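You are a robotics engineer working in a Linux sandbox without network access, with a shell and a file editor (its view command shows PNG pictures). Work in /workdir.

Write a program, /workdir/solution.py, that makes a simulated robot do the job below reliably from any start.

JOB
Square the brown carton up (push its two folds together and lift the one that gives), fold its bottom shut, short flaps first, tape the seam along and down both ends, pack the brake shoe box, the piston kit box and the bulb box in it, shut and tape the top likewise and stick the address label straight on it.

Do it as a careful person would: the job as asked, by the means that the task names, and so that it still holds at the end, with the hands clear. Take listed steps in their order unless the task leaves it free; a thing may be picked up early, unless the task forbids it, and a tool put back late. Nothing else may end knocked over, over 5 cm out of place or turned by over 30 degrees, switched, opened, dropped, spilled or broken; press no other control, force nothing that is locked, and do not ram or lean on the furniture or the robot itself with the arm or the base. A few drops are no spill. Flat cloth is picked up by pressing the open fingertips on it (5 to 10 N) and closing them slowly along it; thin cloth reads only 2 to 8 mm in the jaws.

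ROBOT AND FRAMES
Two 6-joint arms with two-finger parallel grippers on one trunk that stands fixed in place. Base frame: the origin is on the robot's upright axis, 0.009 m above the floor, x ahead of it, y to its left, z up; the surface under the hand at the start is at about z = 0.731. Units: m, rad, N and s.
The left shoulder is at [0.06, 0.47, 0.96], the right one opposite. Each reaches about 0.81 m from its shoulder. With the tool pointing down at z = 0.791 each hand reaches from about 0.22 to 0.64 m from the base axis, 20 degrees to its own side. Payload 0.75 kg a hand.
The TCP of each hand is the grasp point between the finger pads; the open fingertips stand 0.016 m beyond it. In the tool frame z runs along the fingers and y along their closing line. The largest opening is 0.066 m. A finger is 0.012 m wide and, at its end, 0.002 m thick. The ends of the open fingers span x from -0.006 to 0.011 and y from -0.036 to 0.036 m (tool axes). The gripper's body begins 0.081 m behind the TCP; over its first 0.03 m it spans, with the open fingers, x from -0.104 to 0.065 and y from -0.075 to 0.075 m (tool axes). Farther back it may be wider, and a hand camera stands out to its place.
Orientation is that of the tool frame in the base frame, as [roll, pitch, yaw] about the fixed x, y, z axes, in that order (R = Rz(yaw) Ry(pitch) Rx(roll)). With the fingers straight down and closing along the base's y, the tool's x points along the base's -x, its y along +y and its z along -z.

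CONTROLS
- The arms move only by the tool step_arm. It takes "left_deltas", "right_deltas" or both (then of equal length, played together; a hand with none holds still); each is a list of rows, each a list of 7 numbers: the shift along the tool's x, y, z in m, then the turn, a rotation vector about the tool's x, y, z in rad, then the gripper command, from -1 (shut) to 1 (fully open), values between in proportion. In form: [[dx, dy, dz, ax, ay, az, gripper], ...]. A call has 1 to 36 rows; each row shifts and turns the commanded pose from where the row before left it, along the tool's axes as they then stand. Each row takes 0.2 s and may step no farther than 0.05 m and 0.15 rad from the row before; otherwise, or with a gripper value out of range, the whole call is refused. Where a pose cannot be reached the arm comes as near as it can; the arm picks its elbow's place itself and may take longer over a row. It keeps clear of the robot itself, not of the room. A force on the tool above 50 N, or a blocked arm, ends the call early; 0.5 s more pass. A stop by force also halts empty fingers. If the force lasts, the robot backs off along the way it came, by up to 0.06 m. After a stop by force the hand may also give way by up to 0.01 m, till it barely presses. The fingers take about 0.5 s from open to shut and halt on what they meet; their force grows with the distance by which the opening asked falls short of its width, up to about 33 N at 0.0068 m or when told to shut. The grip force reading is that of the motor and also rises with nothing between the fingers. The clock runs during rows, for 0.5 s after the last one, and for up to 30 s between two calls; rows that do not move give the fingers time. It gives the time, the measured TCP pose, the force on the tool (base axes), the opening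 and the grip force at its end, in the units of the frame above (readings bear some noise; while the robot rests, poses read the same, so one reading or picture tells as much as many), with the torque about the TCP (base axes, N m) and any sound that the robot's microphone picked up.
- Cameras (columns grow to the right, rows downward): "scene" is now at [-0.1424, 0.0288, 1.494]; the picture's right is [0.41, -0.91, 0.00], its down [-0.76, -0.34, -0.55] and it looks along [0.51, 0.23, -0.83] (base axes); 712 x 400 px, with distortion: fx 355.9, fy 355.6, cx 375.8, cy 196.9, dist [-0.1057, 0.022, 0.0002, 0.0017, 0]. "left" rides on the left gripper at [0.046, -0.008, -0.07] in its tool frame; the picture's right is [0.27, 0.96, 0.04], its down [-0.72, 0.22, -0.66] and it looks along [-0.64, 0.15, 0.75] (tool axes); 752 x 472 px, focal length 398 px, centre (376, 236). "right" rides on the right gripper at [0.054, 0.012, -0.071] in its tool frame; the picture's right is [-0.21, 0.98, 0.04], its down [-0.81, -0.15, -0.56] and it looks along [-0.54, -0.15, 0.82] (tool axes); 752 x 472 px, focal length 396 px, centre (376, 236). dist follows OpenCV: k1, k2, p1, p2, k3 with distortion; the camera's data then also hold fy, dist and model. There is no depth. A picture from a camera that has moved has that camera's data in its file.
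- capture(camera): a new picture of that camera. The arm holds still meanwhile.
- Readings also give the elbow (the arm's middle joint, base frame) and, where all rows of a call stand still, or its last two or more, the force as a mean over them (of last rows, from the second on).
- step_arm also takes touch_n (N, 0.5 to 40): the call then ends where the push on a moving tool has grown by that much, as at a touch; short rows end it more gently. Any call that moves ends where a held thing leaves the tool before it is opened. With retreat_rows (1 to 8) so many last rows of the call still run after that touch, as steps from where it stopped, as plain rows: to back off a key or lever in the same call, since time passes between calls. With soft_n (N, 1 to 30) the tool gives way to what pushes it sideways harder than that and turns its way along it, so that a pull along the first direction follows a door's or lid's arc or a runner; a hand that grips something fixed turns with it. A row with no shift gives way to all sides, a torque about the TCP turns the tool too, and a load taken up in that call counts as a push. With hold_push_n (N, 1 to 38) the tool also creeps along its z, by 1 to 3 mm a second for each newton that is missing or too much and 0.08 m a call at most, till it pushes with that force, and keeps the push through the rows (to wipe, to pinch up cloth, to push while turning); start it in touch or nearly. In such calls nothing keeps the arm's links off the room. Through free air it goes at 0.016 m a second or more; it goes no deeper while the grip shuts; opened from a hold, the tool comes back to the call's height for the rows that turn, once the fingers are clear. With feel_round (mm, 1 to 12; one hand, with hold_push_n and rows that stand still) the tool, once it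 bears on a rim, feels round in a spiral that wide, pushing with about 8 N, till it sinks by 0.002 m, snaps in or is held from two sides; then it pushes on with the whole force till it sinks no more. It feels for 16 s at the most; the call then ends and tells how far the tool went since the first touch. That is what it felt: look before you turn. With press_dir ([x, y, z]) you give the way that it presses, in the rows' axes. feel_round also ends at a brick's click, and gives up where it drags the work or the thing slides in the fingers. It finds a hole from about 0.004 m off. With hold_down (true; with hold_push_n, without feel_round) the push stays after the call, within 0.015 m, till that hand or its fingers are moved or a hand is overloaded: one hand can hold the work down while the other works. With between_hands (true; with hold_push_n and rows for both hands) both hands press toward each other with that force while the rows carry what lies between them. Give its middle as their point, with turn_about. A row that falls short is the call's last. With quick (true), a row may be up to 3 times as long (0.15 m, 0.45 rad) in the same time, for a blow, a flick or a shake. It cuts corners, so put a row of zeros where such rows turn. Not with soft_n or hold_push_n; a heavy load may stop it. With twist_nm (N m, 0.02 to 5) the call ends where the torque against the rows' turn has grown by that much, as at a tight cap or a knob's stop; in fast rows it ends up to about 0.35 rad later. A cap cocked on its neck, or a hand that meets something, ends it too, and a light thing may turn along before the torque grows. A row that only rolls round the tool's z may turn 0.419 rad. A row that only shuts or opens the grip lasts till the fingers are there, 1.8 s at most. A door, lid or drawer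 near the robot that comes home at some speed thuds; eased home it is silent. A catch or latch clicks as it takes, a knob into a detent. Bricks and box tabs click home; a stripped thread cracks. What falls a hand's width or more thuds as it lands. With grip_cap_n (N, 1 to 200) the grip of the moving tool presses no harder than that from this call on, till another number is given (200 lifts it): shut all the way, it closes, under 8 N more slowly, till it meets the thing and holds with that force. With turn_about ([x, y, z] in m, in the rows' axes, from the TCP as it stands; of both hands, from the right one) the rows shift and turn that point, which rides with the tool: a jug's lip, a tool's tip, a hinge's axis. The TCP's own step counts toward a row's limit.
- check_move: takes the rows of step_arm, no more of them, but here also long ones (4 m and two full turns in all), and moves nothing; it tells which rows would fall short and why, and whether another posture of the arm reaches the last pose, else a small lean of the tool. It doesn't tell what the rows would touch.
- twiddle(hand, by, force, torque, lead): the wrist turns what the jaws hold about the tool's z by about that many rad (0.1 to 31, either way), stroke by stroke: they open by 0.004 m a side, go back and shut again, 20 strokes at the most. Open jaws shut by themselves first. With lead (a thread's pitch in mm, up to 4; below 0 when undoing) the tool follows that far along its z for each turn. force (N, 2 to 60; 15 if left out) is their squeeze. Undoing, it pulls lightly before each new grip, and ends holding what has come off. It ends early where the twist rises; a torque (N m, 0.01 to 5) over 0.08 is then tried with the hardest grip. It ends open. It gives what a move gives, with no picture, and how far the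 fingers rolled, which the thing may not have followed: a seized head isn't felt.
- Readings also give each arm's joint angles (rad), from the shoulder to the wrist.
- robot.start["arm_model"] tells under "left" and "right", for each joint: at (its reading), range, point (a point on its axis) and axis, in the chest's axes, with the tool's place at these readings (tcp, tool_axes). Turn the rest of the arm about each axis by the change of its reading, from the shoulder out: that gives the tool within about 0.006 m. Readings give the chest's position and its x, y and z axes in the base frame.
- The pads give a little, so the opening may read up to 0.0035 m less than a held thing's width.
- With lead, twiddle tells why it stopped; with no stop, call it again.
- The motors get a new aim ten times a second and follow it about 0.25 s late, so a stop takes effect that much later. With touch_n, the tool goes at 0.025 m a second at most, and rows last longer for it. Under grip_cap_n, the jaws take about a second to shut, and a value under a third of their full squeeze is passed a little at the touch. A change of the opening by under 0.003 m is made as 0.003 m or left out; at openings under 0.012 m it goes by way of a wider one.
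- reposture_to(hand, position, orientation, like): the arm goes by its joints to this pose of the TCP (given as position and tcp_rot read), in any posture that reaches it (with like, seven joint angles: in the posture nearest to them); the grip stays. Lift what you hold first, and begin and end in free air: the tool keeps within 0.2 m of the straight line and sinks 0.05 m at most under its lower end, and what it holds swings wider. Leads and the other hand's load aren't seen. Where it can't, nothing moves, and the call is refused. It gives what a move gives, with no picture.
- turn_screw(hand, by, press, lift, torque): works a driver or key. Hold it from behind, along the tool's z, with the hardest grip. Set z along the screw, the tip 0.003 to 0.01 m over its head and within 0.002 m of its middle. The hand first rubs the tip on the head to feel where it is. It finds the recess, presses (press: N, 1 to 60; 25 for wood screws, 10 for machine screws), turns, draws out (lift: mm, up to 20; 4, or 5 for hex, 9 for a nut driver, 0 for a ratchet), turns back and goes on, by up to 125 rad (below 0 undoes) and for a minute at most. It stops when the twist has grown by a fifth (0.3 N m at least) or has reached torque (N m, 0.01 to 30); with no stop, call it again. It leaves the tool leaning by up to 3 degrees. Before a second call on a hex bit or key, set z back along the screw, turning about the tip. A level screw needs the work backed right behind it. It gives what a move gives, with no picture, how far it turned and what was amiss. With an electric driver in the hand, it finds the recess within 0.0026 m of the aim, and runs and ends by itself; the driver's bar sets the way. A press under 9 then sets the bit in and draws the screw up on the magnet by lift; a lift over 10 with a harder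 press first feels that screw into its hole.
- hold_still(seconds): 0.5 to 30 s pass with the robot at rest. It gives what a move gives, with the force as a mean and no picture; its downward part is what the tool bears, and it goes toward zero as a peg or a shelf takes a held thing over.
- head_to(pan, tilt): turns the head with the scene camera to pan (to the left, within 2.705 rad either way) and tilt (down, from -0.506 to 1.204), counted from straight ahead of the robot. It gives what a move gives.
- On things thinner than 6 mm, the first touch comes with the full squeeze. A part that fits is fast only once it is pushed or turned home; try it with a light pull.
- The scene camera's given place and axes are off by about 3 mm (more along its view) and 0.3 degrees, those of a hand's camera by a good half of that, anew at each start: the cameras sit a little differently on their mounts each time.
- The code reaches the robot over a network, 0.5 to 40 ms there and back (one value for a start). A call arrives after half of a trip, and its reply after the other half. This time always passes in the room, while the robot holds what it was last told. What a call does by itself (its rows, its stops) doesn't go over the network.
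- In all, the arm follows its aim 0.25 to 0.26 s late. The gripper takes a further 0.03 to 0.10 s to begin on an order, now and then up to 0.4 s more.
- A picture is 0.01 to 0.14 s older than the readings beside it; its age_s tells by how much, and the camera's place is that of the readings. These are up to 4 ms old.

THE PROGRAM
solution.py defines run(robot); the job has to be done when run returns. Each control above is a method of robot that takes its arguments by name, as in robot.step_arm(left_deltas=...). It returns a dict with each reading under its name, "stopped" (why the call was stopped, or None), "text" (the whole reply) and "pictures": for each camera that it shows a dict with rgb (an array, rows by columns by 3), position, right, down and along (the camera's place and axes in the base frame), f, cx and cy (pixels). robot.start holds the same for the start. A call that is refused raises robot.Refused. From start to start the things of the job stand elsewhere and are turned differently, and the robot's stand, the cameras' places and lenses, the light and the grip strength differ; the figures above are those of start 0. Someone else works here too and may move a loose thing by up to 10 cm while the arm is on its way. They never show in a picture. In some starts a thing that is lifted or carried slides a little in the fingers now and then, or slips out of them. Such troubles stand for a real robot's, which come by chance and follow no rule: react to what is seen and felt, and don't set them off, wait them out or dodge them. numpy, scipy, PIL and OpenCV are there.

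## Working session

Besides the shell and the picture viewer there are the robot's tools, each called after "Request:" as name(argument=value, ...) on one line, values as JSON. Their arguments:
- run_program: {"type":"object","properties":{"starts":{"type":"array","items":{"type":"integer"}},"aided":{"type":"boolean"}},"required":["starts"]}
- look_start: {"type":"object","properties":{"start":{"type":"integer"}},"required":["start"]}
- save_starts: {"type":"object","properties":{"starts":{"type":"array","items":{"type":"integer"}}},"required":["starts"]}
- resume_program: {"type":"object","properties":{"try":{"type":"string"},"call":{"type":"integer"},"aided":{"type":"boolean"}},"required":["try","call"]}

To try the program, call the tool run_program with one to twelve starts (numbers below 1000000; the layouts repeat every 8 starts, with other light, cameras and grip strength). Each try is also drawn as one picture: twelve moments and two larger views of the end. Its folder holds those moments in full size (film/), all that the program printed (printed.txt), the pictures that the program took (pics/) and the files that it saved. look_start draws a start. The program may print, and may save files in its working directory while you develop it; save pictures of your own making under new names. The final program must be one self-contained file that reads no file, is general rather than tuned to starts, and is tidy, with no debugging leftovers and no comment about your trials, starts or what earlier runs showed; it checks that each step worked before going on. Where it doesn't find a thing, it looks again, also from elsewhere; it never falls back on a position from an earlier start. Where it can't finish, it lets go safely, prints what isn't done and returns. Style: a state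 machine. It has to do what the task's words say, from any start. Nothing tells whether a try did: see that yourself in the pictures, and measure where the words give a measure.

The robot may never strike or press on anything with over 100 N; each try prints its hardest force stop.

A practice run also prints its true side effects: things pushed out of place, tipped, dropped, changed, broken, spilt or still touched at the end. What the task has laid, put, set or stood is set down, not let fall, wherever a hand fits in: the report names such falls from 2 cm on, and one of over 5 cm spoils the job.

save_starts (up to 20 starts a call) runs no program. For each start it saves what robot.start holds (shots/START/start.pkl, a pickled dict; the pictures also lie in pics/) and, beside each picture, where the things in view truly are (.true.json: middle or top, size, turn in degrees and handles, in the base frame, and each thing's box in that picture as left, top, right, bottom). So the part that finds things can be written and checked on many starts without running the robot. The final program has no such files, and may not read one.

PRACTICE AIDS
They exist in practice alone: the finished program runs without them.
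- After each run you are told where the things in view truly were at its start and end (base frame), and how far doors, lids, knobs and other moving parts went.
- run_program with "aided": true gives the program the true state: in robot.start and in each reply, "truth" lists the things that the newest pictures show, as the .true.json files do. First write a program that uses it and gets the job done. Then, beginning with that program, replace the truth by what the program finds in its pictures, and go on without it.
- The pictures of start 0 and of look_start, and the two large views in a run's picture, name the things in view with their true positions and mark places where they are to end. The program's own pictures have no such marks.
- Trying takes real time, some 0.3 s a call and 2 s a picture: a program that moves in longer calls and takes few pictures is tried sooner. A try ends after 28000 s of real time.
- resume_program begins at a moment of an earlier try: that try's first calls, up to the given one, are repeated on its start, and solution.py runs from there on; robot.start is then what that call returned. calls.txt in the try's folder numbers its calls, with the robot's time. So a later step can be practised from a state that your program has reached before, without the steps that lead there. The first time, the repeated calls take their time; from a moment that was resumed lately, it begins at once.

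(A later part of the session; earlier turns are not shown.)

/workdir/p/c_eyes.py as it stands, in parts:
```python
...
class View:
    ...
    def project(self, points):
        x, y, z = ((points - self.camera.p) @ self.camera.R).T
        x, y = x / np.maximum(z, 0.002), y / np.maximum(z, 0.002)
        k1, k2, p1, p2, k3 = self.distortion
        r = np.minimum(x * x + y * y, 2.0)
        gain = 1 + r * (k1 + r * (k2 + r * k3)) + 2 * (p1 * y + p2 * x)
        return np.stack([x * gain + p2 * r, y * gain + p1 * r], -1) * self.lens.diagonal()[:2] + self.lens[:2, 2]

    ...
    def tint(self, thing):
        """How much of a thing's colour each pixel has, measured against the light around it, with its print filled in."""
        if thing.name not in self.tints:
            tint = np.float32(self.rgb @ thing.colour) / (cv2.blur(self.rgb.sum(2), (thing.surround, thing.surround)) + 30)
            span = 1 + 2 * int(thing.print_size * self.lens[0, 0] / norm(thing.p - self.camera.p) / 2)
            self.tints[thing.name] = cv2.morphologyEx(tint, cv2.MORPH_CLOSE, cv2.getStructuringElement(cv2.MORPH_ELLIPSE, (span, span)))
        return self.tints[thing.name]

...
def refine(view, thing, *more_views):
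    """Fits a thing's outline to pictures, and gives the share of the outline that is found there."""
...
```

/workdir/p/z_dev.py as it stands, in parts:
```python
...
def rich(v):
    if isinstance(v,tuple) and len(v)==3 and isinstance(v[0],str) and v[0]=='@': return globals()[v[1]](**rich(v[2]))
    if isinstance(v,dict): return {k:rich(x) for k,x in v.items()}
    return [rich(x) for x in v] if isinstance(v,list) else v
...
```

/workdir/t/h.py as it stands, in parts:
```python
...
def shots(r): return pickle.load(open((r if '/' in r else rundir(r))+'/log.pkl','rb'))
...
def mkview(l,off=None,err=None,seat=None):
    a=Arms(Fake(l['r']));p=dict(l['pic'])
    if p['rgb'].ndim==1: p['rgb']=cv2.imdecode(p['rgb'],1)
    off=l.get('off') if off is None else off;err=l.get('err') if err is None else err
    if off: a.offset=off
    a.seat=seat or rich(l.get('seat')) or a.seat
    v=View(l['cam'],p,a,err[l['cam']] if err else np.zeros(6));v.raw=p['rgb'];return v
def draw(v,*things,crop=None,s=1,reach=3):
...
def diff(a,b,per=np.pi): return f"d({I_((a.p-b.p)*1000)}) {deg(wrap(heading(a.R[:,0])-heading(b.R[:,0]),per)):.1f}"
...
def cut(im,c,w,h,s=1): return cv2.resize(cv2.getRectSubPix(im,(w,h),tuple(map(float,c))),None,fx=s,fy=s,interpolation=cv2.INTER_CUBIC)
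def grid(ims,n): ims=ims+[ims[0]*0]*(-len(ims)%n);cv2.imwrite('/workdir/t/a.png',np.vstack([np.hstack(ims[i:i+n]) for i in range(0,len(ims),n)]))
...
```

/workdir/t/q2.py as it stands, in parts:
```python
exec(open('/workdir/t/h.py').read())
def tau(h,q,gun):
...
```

```bash
cd /workdir && grep "look label\|feeder" runs/113_start3[14]/log.txt | cut -c12-100; cat > /tmp/l.py <<'EOF'
exec(open('/workdir/t/h.py').read())
ims=[]
for r,i in(('113_start31',113),('113_start34',119)):
    s=shots(r)[i];v=mkview(s);g=rich(s['guess']);f,sh=refine(v,g);print(diff(f,g),sh);c=v.project(g.p)
    ims.append(draw(v,f,crop=(110,90),s=3.5));t=v.tint(g);ims.append(cv2.resize(cut(np.uint8(np.clip(t*1400,0,255))[...,None].repeat(3,2),c,110,90),ims[-1].shape[1::-1]))
grid(ims,4)
EOF
python3 /tmp/l.py
```

```text
art31/log.txt:  [20] look label(649,94,808,-14) by(18,-61,-14) 0 1.00 | sq2
art31/log.txt:  [105] look label(649,94,808,-14) by(0,0,0) 0 1.00 | sq90 tb90 tf90 tl90 t
art31/log.txt:  [106] look label(653,98,808,-14) by(3,3,-1) 0 0.98 l(554,154,919) lag(1,0
art31/log.txt:  feeder 0.0
art31/log.txt:  [113] look label(611,-58,837,-6) by(193,45,56) 0 0.49 | sq90 tb90 tf90 tl
art31/log.txt:  [114] look label(611,-61,837,-5) by(192,42,57) 0 0.51 | sq90 tb90 tf90 tl
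art31/log.txt:  [115] look label(606,-59,837,-5) by(188,44,57) 0 0.47 | sq90 tb90 tf90 tl
art31/log.txt:  feeder 0.0
art31/log.txt:  [119] look label(611,-58,837,-6) by(193,45,56) 0 0.49 | sq90 tb90 tf90 tl
art31/log.txt:  [120] look label(611,-61,837,-5) by(192,42,57) 0 0.49 | sq90 tb90 tf90 tl
art31/log.txt:  [121] look label(606,-59,837,-5) by(188,44,57) 0 0.44 | sq90 tb90 tf90 tl
art31/log.txt:  feeder 0.0
art31/log.txt:  [125] look label(611,-58,837,-6) by(192,45,55) 0 0.54 | sq90 tb90 tf90 tl
art31/log.txt:  [126] look label(611,-61,837,-5) by(193,42,57) 0 0.46 | sq90 tb90 tf90 tl
art31/log.txt:  [127] look label(607,-59,837,-5) by(188,44,57) 0 0.44 | sq90 tb90 tf90 tl
art34/log.txt:  [22] look label(742,218,808,-7) by(99,8,-7) 0 1.00 | sq2
art34/log.txt:  [111] look label(742,218,808,-7) by(0,0,0) 0 1.00 | sq89 tb90 tf90 tl90 t
art34/log.txt:  [112] look label(747,217,808,-7) by(5,-1,0) 0 0.97 l(637,256,918) lag(1,0
art34/log.txt:  feeder 0.3
art34/log.txt:  [119] look label(423,-102,838,-59) by(-2,3,0) 0 1.00 | sq89 tb90 tf90 tl9
d(-2,-2,0) 1.2 0.4
d(-2,3,0) 0.2 1.0
```

View /workdir/t/a.png

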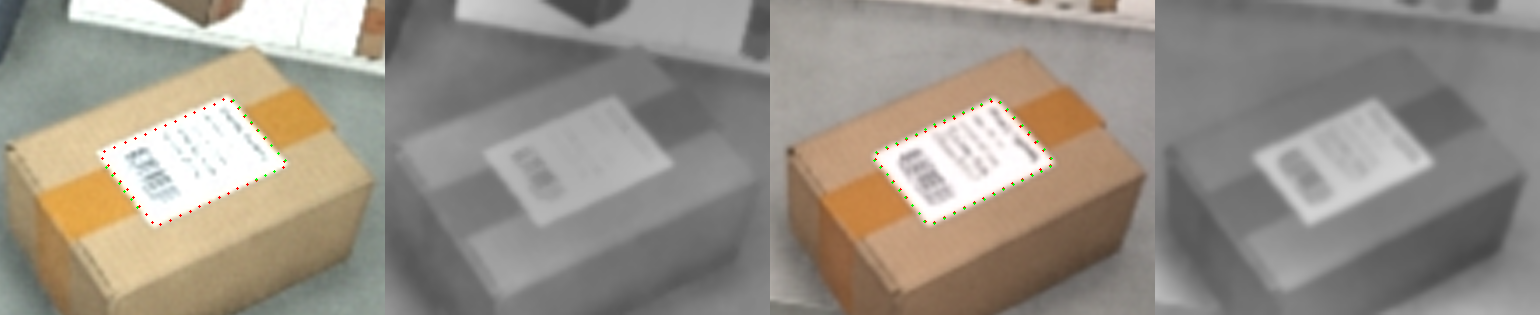

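```bash
cd /workdir && ls p && wc -l p/*.py
```

```text
a_geom.py
b_things.py
c_eyes.py
d_job.py
z_dev.py
  325 p/a_geom.py
  211 p/b_things.py
  332 p/c_eyes.py
  804 p/d_job.py
   63 p/z_dev.py
 1735 total
```

```bash
cd /workdir && sed -n 1,420p p/d_job.py
```

```text
# ---------------------------------------------------------------- the job

PARK = {hand: Pose(vec(0.33, -0.35 * SIDE[hand], 1.12), axes(-Z, -X)) for hand in HANDS}
VIEWPOINTS = ((0, 55, 0, 0.36), (-35, 55, 10, 0.3), (-30, 65, 80, 0.3), (0, 75, 130, 0.3), (20, 60, 60, 0.22), (35, 55, -10, 0.3),
              (30, 65, -80, 0.3), (0, 75, -130, 0.3), (-20, 60, -60, 0.22))
STAND_PLACE = ((0.4, 0.03), (-0.115, 0.03), (rad(-59), 0.05))
FOLDING_DRIFT = vec(0.002, -0.005, 0, rad(3))
WORK_PLACE = ((0.41, 0.03), (-0.115, 0.03), (rad(-56), 0.06))
REST_PLACE = ((0.38, 0.05), (-0.08, 0.08), (rad(-75), 0.2))
PACK_PLACE = ((0.35, 0.05), (-0.04, 0.06), (rad(-90), 0.17))
FOLD_SPANS = ((0, 0.053), (0.01, 0.036), (-0.01, 0.036), (0.018, 0.02), (-0.018, 0.02))
SHIFTING = (0, 13, 13, 0.033), (0, 13, 13, 0)
GUN_ALOFT, GUN_HANGING = rad([0, 0, 70, 0, 110]), rad([4, 8, 65, 90, 12, -100])
CREASED = (48, 87, 40, 87)
SQUEEZE, CROSSING, MOST_DROOP_DEG, ROLLER_DRIFT = 13, 0.23, 50, 0.005
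GUN_SPARE = 0.088  # with less reach to spare, the shoulder cannot lift the tape gun
STEPS = ('square the carton up', 'shut and tape the bottom', 'pack the boxes', 'shut and tape the top', 'stick the label on')
SHUTTING = ('true_up', 'fold_short', 'fold_far', 'fold_near', 'hold_flaps', 'take_gun', 'right_gun', 'tape', 'check_tape')
STEP_BACK = {**dict.fromkeys(SHUTTING, 'check_place'), 'square': 'check_square', 'put_gun': 'check_tape',
             'fetch_box': 'pick_box', 'place_box': 'pick_box', 'lay_label': 'find_label', 'check_label': 'rub_label'}


def clamp(middle, yaw, roll_deg, dips_deg, clearance, gap=0.043):
    """Both hands' fingertips on the end walls; they hold only while the dips stay under about 16 degrees."""
    along = level(yaw)
    up, poses = turn(along, rad(roll_deg)) @ Z, {}
    for hand, dip in zip(HANDS, rad(dips_deg)):
        inward = -SIDE[hand] * along
        spot = middle - inward * (LENGTH / 2 + CARD + clearance + 0.006 * abs(sin(dip)))
        poses[hand] = fingertips(spot, axes(inward * cos(dip) - up * sin(dip), -up), gap)
    return poses


def pinch(carton, hand, side, angle_deg, gap=None):
    """The hand at its own end of a long flap that stands at that angle."""
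    flap = carton.flap(side, rad(angle_deg))
    inward = -SIDE[hand] * carton.R[:, 0]
    R = axes(inward * cos(rad(22)) - flap.R[:, 2] * sin(rad(22)), -flap.R[:, 2])
    return fingertips(flap.at(0, 0, 0.048) - inward * (LENGTH / 2 - 0.022), R, gap)


def on_edge(flap, R):
    """The shut hand with the back of its lower finger on a flap's edge."""
    return Pose(flap.at(0, -CARD / 2, FLAP) + R @ vec(0.007, 0.0065 * np.sign(R[2, 1]), -0.003), R, 0)


def on_near_flap(carton, angle_deg, off=0.0):
    R = axes(dipped(carton.R[:, 1], 45 + angle_deg / 7), -carton.R[:, 0])
    return fingertips(carton.flap(NEAR, rad(angle_deg)).at(0.026, -CARD / 2 - off, 0.056), R, 0)


def on_far_flap(carton, angle_deg, off=0.0, gap=0.0, lean_deg=14):
    """The left hand's far finger on the far flap; as the jaws open, the other one passes over the seam."""
    u, flap = carton.R[:, 0], carton.flap(FAR, rad(angle_deg))
    return fingertips(flap.at(0.05, -CARD / 2 - off, 0.049), turn(u, rad(-lean_deg)) @ axes(dipped(u, 62), -Z), gap, x=0.009, y=gap / 2 + 0.001)


def gun_grip(gun, gap=None, hold=GUN_PICK):
    """The right hand on the handle, a little askew if the wrist could not turn far enough otherwise."""
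    grip = Pose(gun.p, gun.R) @ hold
    return roomiest('right', [Pose(grip.p, turn(Z, skew) @ grip.R, gap) for skew in rad([0, 4, -4, 8, -8])], [])


def gun_raised(gun, share, hold):
    """The way up from the table: an arc about the gun's head, which may stay down as it swivels in the jaws, then straight on."""
    angle, arm = min(1.6 * share ** 2, rad(MOST_DROOP_DEG)), GUN_ROLLER[0] - GUN_PIVOT[0]
    return gun_grip(gun, None, hold).moved(arm * (gun.R[:, 0] * (1 - cos(angle)) + Z * (sin(angle) + 1.6 * share ** 2 - angle)))


def gun_at(lid, along, height, lean_deg):
    """The gun's pose for a place of the roller, leaning the way it travels. At steep leans it also tilts, to keep the wrist off the deck."""
    lid = lid @ nudge(vec(0, 0, 0, -rad(np.interp(lean_deg, [50, 70], [0, 6])), 0, 0), -Z * 0.035)
    R = lid.R @ turn(Y, -rad(lean_deg)) @ np.column_stack([-Z, X, -Y])
    return Pose(lid.at(along, 0, height) - R @ GUN_ROLLER, R)


def steepest_lean(lid, height):
    """The farther the handle leans at the left end, the less the roller's push pries the jaws open."""
    def margin(lean_deg):
        pose = gun_at(lid, -LENGTH / 2 - CARD - ROLLER_RADIUS, height, lean_deg) @ GUN_GRIP
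        return min(0.005, room('right', pose, []), spare_reach('right', pose) - GUN_SPARE)
    return max(range(78, 58, -2), key=margin)


def steady(lid, up):
    """The left hand on the lid's far corner, out of the gun's way."""
    away = lid.R @ level(rad(124))
    return fingertips(lid.at(-0.085, 0.056, up), axes(dipped(-away, 55), np.cross(Z, away)), 0)


def viewing(hand, target, aside_deg, dip_deg, roll_deg, away):
    """The hand pose from which its camera sees a target above the fingers."""
    sight = dipped(level(heading(target - SHOULDER[hand]) + SIDE[hand] * rad(aside_deg)), dip_deg)
    R = turn(sight, SIDE[hand] * rad(roll_deg)) @ axes(sight, -Z) @ turn(Y, rad(28))
    return Pose(target - sight * away - R @ vec(0.05, 0, -0.07), R, WIDE)


def box_grip(box, way, lean_deg, from_end, bite, dip_deg):
    """The left hand across a box, dipped along it one way or the other and leaning toward the robot."""
    (length, width, height), along = box.size, box.R[:, 0] * way * np.sign(box.R[:, 0] @ level(rad(-80)))
    lean = rad(lean_deg) * np.sign(np.cross(Z, along) @ (box.p - SHOULDER['left']))
    jut = (bite + width / 2 * abs(sin(lean))) * np.tan(lean)
    top = Pose(box.p + along * (length / 2 - from_end) + Z * height, turn(along, lean))
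    gap = width * cos(lean) + abs(jut) + 0.016
    return top @ fingertips(-Z * bite - np.cross(Z, along) * jut / 2, axes(dipped(along, dip_deg), -along), min(gap, WIDE), x=0)


def box_slot(carton, slot, box, height):
    """The left hand with a box at a height over its place: slots 1 and -1 are at the carton's ends, 0 between them."""
    w, (from_end, bite, dip_deg) = carton.R[:, 1], box.hold
    lean, aside, across = mix((rad(12), -0.03, 0.012), (rad(18) * slot, 0.059 * slot, 0.069 - from_end), np.interp(height, [0.075, CROSSING], [1, 0]))
    spot = carton.at(aside, across, 0.009 - HEIGHT / 2 + height + box.size[2] - bite + abs(sin(lean)) * box.size[1] / 2)
    return fingertips(spot, turn(w, -lean) @ axes(dipped(w, dip_deg), -w), x=0)


class Job:
    """A state machine: each state is a method that does one step, checks it and names the next state."""

    def __init__(self, robot):
        self.arms = Arms(robot)
        self.eyes = Eyes(robot, self.arms)
        self.state = 'survey'
        self.upright = False
        self.table = self.carton = self.gun = self.label = None
        self.boxes, self.other_stances = [], []
        self.gun_place = self.taken_at = self.set_at = None
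        self.failed, self.troubles, self.steps_done = None, Counter(), 0

    def run(self):
        while self.state != 'done':
            checkpoint(self)  #D
            try:
                self.state = getattr(self, self.state)()
            except (Trouble, self.arms.robot.Refused) as trouble:
                print(f'{self.state}: {trouble}')
                note(f'TROUBLE {trouble}')  #D
                self.troubles[self.state] += 1
                self.failed = self.failed if self.state == 'recover' else self.state
                self.state = 'recover' if self.troubles['recover'] < 4 else 'give_up'
        checkpoint(self)  #D

    def recover(self):
        """Frees and parks the hands, and goes back far enough to try the failed step again."""
        arms, clear = self.arms, PARK['left'].p[2] - 0.08
        has_gun = arms.gap['right'] == 0 and arms.width('right') > 0.015
        if self.failed in ('fold_far', 'fold_near'):
            arms.jaws('left', 0.03)
        ways_out = [('right', 0.04, clear), ('left', 0 if self.taken_at else 0.04, clear)]
        for hand, back, height in [('left', 0.04, clear), ('right', 0, clear + 0.12)] if has_gun else ways_out:
            arms.withdraw(hand, back, height)
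            arms.swing(**{hand: arms.aim[hand] * (0.3, 1, 1, 1, 1, 1)})
        if has_gun:
            self.put_gun()
        arms.swing(**PARK)
        if self.failed != 'lay_label':
            self.let_go()
        return STEP_BACK.get(self.failed, self.failed) if self.troubles[self.failed] < 4 else 'give_up'

    def let_go(self):
        """Puts what the left hand holds back where it was taken, and opens the hand."""
        arms, grip, self.taken_at = self.arms, self.taken_at, None
        if grip and arms.gap['left'] == 0 and (arms.width('left') > 0.02 or not self.boxes):
            grip = replace(grip, gap=None)
            arms.swing(left=grip.back(0.05).moved(Z * 0.06))
            arms.line(0.008, left=grip)
            arms.jaws('left', arms.width('left') + 0.014)
            arms.line(left=grip.back(0.09))
            arms.swing(left=PARK['left'])
        arms.jaws('left', WIDE)

    def give_up(self):
        with suppress(Trouble, self.arms.robot.Refused):
            self.let_go()
        print('Not done: ' + '; '.join(STEPS[self.steps_done:]))
        return 'done'

    def look(self):
        self.carton = self.eyes.follow(self.carton, *self.other_stances)
        return self.carton

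    def inspect(self, hand, thing, away=0.24):
        """Looks at a thing closely with a hand's camera."""
        poses = [viewing(hand, thing.p, 0, dip_deg, 0, away) for dip_deg in (70, 60, 50, 40, 33)]
        self.arms.swing(**{hand: roomiest(hand, poses, self.blocks() + self.carton.blocks(), 0.02)})
        return self.eyes.follow(thing, camera=hand)

    def rests_on(self, hand, pose):
        miss = self.arms.pose(hand).p - pose.p
        return abs(miss[2]) < 0.006 and norm(miss) < 0.02

    def blocks(self, but=None):
        return [block for thing in (self.gun, self.label, *self.boxes) if thing is not but for block in thing.blocks()]

    def survey(self):
        arms, eyes = self.arms, self.eyes
        eyes.face(attempt=self.troubles['survey'])
        for hand in HANDS:
            arms.take_up(hand)
        arms.swing(**PARK)
        views = [eyes.view()]
        carton = eyes.find_carton(views[0])
        for hand in HANDS:
            for viewpoint in VIEWPOINTS:
                pose = viewing(hand, carton.at(SIDE[hand] * 0.06, 0, 0), *viewpoint)
                if spare_reach(hand, pose) > 0.02 and joint_room(best_posture(hand, [pose])) > 0.1:
                    arms.swing(**{hand: pose})
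                    views.append(eyes.view(hand))
            arms.swing(**{hand: PARK[hand]})
        views.append(eyes.view())
        self.carton, shares = eyes.calibrate(views, carton)
        log('shares', I_(np.array(shares) * 100))  #D
        require(min(shares[0], shares[-1], np.median(shares)) > 0.55, 'the pictures of the flat carton do not agree')
        eyes.face()
        self.table, self.gun, self.label, self.boxes = eyes.find_rest(self.carton)
        return 'square'

    def square(self):
        """Pushes the folds together, lifts the right one and takes it well past upright, since the card springs back."""
        arms, carton, blocks = self.arms, self.look(), self.blocks()
        u, foot = carton.R[:, 0], carton.wall(NEAR).at(0, -CARD / 2, 0)

        def at_fold(hand, along, height, tilt_deg, aside, gap):
            outward = SIDE[hand] * u
            spot = foot + outward * LENGTH / 2 + u * along + np.cross(Z, u) * aside + Z * height
            return fingertips(spot, axes(dipped(-outward, 90 - tilt_deg), outward), gap, x=-0.004)

        spans = {hand: max(FOLD_SPANS, key=lambda span: min(0.003, room(hand, at_fold(hand, along, 0.008, 22, *span), blocks)))
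                 for hand, along in zip(HANDS, (-0.005, WIDTH + 0.005))}

        def left(angle_deg, slide, off=0.0, up=0.0):
            along, height = np.interp(angle_deg, [24, 78], [-0.005, slide]), np.interp(angle_deg, [14, 24, 50, 100], [0.003, 0.011, 0.018, 0.022])
            return at_fold('left', along - off, height + up, np.interp(angle_deg, [18, 40, 65, 102], [18, 30, 37, 57]), *spans['left'])

        def right(angle_deg, slide, off=0.0, up=0.0):
            along, height = WIDTH * level(rad(angle_deg))[:2] + 0.002 * level(rad(angle_deg / 2))[:2]
            along += np.interp(angle_deg, [24, 78], [-0.008, slide])
            tilt_deg = np.interp(angle_deg, [60, 90, 105, 135], [25, 10, 0, -12]) - np.interp(off, [0, 0.011], [0, 5])
            return at_fold('right', along + off, CARD + height + up, tilt_deg, *spans['right'])

        slide = max(np.arange(0.06, 0.151, 0.01), key=lambda slide: min(0.005, room('left', left(102, slide, 0.012), blocks), room('right', right(135, slide), [])))
        log(spans, slide)  #D

        def opened(angle_deg, share=1.0, hands=HANDS, behind=0.0):
            angle = rad(angle_deg)
            push = share * np.interp(angle_deg, [12, 24, 50], [20, 10, 7])
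            force = -u * (push * cos(angle) + 1.5 * sin(angle)) - Z * push * sin(angle)
            brace = -u * (force @ u) - Z * np.interp(angle_deg, [12, 18], [5, 0])
            poses = {'left': (left(angle_deg, slide), brace), 'right': (right(angle_deg, slide - behind), force)}
            return {hand: arms.pressing(hand, *poses[hand]) for hand in hands}

        arms.swing(left=[left(0, 0, 0, 0.08), left(102, slide)], right=right(2.7, 0, 0.011, 0.07))
        self.eyes.confirm(carton)
        arms.line(0.01, left(0, 0), right(2.7, 0, 0.011), rest=2)
        arms.line(0.005, **opened(2.7, 0, ['left']))
        self.other_stances, up = [carton.varied(vec(*u * slide, 0, rad(81), 0, 0, 0, 0, 0))], 0
        for off in (0.007, 0.003, -0.002):
            up += 0.7 * (right(2.7, 0).p - arms.pose('right').p)[2]
            arms.line(0.005, right=right(2.7, 0, off, up))
        arms.sweep(lambda s: opened(2.7, s), 10)
        arms.sweep(lambda s: opened(2.7 + 12.3 * s), 7)
        note('up')  #D
        arms.sweep(lambda s: opened(15 + 65 * s), 30)
        note('80')  #D
        behind = (left(80, slide).p - arms.pose('left').p) @ u
        arms.sweep(lambda s: opened(80 + 22 * s, behind=behind * s), 12)
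        note('102', 'scene', behind)  #D
        arms.line(0.004, left(102, slide, 0.012))
        note('off')  #D
        arms.line(0.01, left(102, slide, 0.03, 0.06))
        arms.line(0.025, left(40, slide, 0.17, 0.2))
        note('gone')  #D
        arms.sweep(lambda s: opened(102 + 34 * s, hands=['right'], behind=behind), 16)
        note('136')  #D
        arms.sweep(lambda s: {'right': right(136 - 30 * s, slide - behind, 0, 0.035 * s)}, 14, rest=4)
        arms.line(0.025, right=right(60, slide, 0, 0.12))
        arms.swing(**PARK)
        require(self.look().shape[0] > rad(60), 'the carton has sprung back')
        return 'check_square'

    def check_square(self):
        if self.look().shape[0] < rad(10):
            return 'square'
        require(self.carton.shape[0] > rad(60), 'the carton is only half open')
        self.steps_done, self.other_stances = 1, []
        return 'stand'

    def stand(self):
        self.carry(STAND_PLACE, (0, 13, 13, 0.033), (-90, -8, -13, 0.012), self.work_needs)
        return 'true_up'

    def true_up(self):
        """Squeezes the ends square, as the short flaps jam in a tube that is a few degrees out."""
        arms, carton = self.arms, self.look()

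        def hands(clearance, up=0.0):
            poses = clamp(carton.at(0, 0, 0.01 + up), heading(carton.R[:, 0]), 0, (10, 10), clearance, WIDE)
            return {hand: replace(pose, R=turn(Z, rad(2)) @ pose.R) for hand, pose in poses.items()}

        arms.swing(**hands(0.04, 0.1))
        arms.line(**hands(0.015))
        arms.line(0.003, **hands(0))
        arms.line(0.003, **{hand: arms.pressing(hand, pose, -SIDE[hand] * carton.R[:, 0] * 8) for hand, pose in hands(0).items()}, rest=3)
        note('true')  #D
        arms.line(0.003, **hands(0))
        arms.line(0.005, **hands(0.02))
        arms.line(**hands(0.04, 0.1))
        arms.swing(**PARK)
        self.carton = replace(carton, shape=vec(np.pi / 2, *carton.shape[1:]))
        return 'fold_short'

    def work_needs(self, carton):
        carton = carton if self.upright else carton.varied(FOLDING_DRIFT)
        holding = [steady(carton.lid(), 0.03), on_far_flap(carton, 90, 0, 0.052, 0)]
        turning = [] if self.upright else [clamp(carton.at(0, -0.035, 0), heading(carton.R[:, 0]), 60, (12, 12), 0.015)['left']]
        taping = gun_at(carton.lid(), -0.125, -0.025, 72).moved(Y * (GUN_SPARE - 0.015)) @ GUN_GRIP
        return [('left', pose) for pose in holding + turning] + [('right', taping)]

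    def free_place(self, carton, place, needs):
        """The carton set down as near to a place as leaves room for it and for the hands' poses that needs() lists."""
        blocks = self.blocks()
        wish, play = np.array(place).T
        foot = np.min(carton.corners()[:, 2])
        carton = carton.varied(vec(*wish[:2] - carton.p[:2], self.table.p[2] - foot, wish[2] - heading(carton.R[:, 0])))

        def merit(change):
            moved = carton.varied(change)
            hull, = moved.blocks()
            margins = [min(distance(hull, block), distance(block, hull)) - 0.02 * (place is PACK_PLACE) for block in blocks]
            margins.append((moved.p - self.table.p) @ self.table.R[:, 0] - 0.025)
            margins += [room(hand, pose, blocks) for hand, pose in needs(moved)]
            return -np.sum(np.exp(np.array(margins) / -0.006)) - 50 * norm(change * (1, 1, 1, 0.15)) ** 2

        steps = np.linspace(-1, 1, 7)
        return carton.varied(max((np.insert(play * (x, y, yaw), 2, 0) for x in steps for y in steps for yaw in steps[::3]), key=merit))

    def carry(self, place, first, last, needs=lambda carton: []):
        """Takes the carton between both hands and sets it down near a place, rolled as the hands roll.

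        first and last hold the hands' roll, their two dips and the grip's height over the carton's middle."""
        arms, carton = self.arms, self.look()
        if self.other_stances and carton.R[2] @ self.other_stances[0].R[2] > 0.9:
            first, last = SHIFTING
        quarter = turn(carton.R[:, 0], rad(last[0] - first[0]))
        lever = Z * first[3] + quarter[2] * last[3]
        corners = carton.corners() - carton.p - lever
        goal = self.free_place(replace(carton, R=quarter @ carton.R), place, lambda moved: [
            *needs(moved), *clamp(moved.at(*carton.R.T @ lever), heading(moved.R[:, 0]), last[0], last[1:3], 0.01).items()])

        def hands(s, clearance, lift=0.0, squeeze=0):
            middle, yaw, roll, *dips = mix(*[(end.at(*carton.R.T @ lever), heading(end.R[:, 0]), *grip[:3])
                                             for end, grip in ((carton, first), (goal, last))], s)
            middle[2] = self.table.p[2] + lift - np.min(corners @ turn(carton.R[:, 0], rad(roll - first[0]))[2])
            poses = clamp(middle, yaw, roll, dips, clearance)
            return {hand: arms.pressing(hand, pose, squeeze * (Z / 10 - SIDE[hand] * level(yaw))) for hand, pose in poses.items()} if squeeze else poses

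        arms.swing(**{hand: [hands(0, 0.04, 0.1)[hand], hands(0.5, 0)[hand], hands(1, 0)[hand]] for hand in HANDS})
        self.eyes.confirm(carton)
        self.other_stances = [goal]
        arms.line(**hands(0, 0.012))
        arms.line(0.004, **hands(0, 0))
        arms.line(0.003, **hands(0, 0, 0, SQUEEZE), rest=2)
        note('squeezed', None)  #D
        arms.line(0.006, **hands(0, 0, 0.022, SQUEEZE))
        note('lifted')  #D
        arms.sweep(lambda s: hands(s, 0, 0.022, SQUEEZE), 24)
        note('moved')  #D
        arms.line(0.005, **hands(1, 0, 0, SQUEEZE))
        arms.line(0.004, **hands(1, 0))
        arms.line(0.005, **hands(1, 0.015, 0.002))
        arms.line(**hands(1, 0.03, 0.14))
        arms.swing(**PARK)
        require(self.look().R[2] @ goal.R[2] > 0.9, 'the carton has not turned over')
        require(self.carton.near(goal, 0.02, 7), 'the carton has not come to its place')
        self.other_stances, self.set_at = [], goal

    def fold_short(self):
        """The fingers' backs bear down on the flaps' edges, since a level push would buckle the tube; the flaps spring back by half."""
        arms, carton = self.arms, self.look()
        u, w = carton.R[:, 0], carton.R[:, 1]

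        def push(angle_deg, force=0.0, off=0.0):
            dip_deg, twist_deg, skew_deg = (np.interp(angle_deg, [0, 30, 65, 100, 130], keys)
                                            for keys in ([0, 21, 34, 45, 68], [0, 0, 30, 48, 42], [10, 12, 14, 10, 0]))
            poses = {}
            for hand, side, inward in (('left', LEFT, turn(Z, -rad(skew_deg)) @ u), ('right', RIGHT, -u)):
                R = axes(dipped(inward, dip_deg), dipped(inward, dip_deg - 90) * np.tan(rad(twist_deg)) - w)
                pose = on_edge(carton.flap(side, rad(angle_deg)), R).moved(Z * off)
                poses[hand] = arms.pressing(hand, pose, dipped(inward, dip_deg + 69) * force)
            return poses

        stops = (0, 30, 65, 100, 122 if self.upright else 130, 60)
        arms.swing(**{hand: [push(angle_deg, 0, 0.05 * (angle_deg == 0))[hand] for angle_deg in stops] for hand in HANDS})
        self.eyes.confirm(carton)
        arms.line(**push(0, 0, 0.012))
        arms.line(0.004, **push(0, 1.5))
        for a, b in zip(stops, stops[1:]):
            arms.sweep(lambda s: push(a + (b - a) * s, 2.5) if b > a else push(a + (b - a) * s, 0, 0.012 * s), 11)
            note(b)  #D
            require(max(norm(arms.lag(hand)) for hand in HANDS) < 0.024, 'a short flap is jammed')
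        arms.line(**push(30, 0, 0.06))
        arms.swing(**PARK)
        self.carton = carton.folded(0, 65, 0, 65)
        self.look()  #D
        return 'fold_far'

    def fold_far(self):
        arms, carton = self.arms, self.look()
        lid, start = carton.lid(), carton.flap_deg(FAR)
        u, w = carton.R[:, 0], carton.R[:, 1]

        def hold(up):
            return fingertips(lid.at(-0.052 - 0.15 * min(up, 0.06), 0.012, up - 0.016), turn(u, rad(14)) @ axes(dipped(-u, 67), -w), WIDE, y=0.035)

        def roll(a, b):
            arms.sweep(lambda s: {'left': pinch(carton, 'left', FAR, a + (b - a) * s)}, 1 + int(abs(b - a) / 4))

        grip = pinch(carton, 'left', FAR, start, 0.04)
        arms.swing(left=[grip.back(0.08).moved(Z * 0.03), grip, pinch(carton, 'left', FAR, 80)], right=hold(0.14))
        arms.line(left=grip.back(0.05))
        arms.line(left=grip, right=hold(0.06 if start < 25 else 0.14))
```

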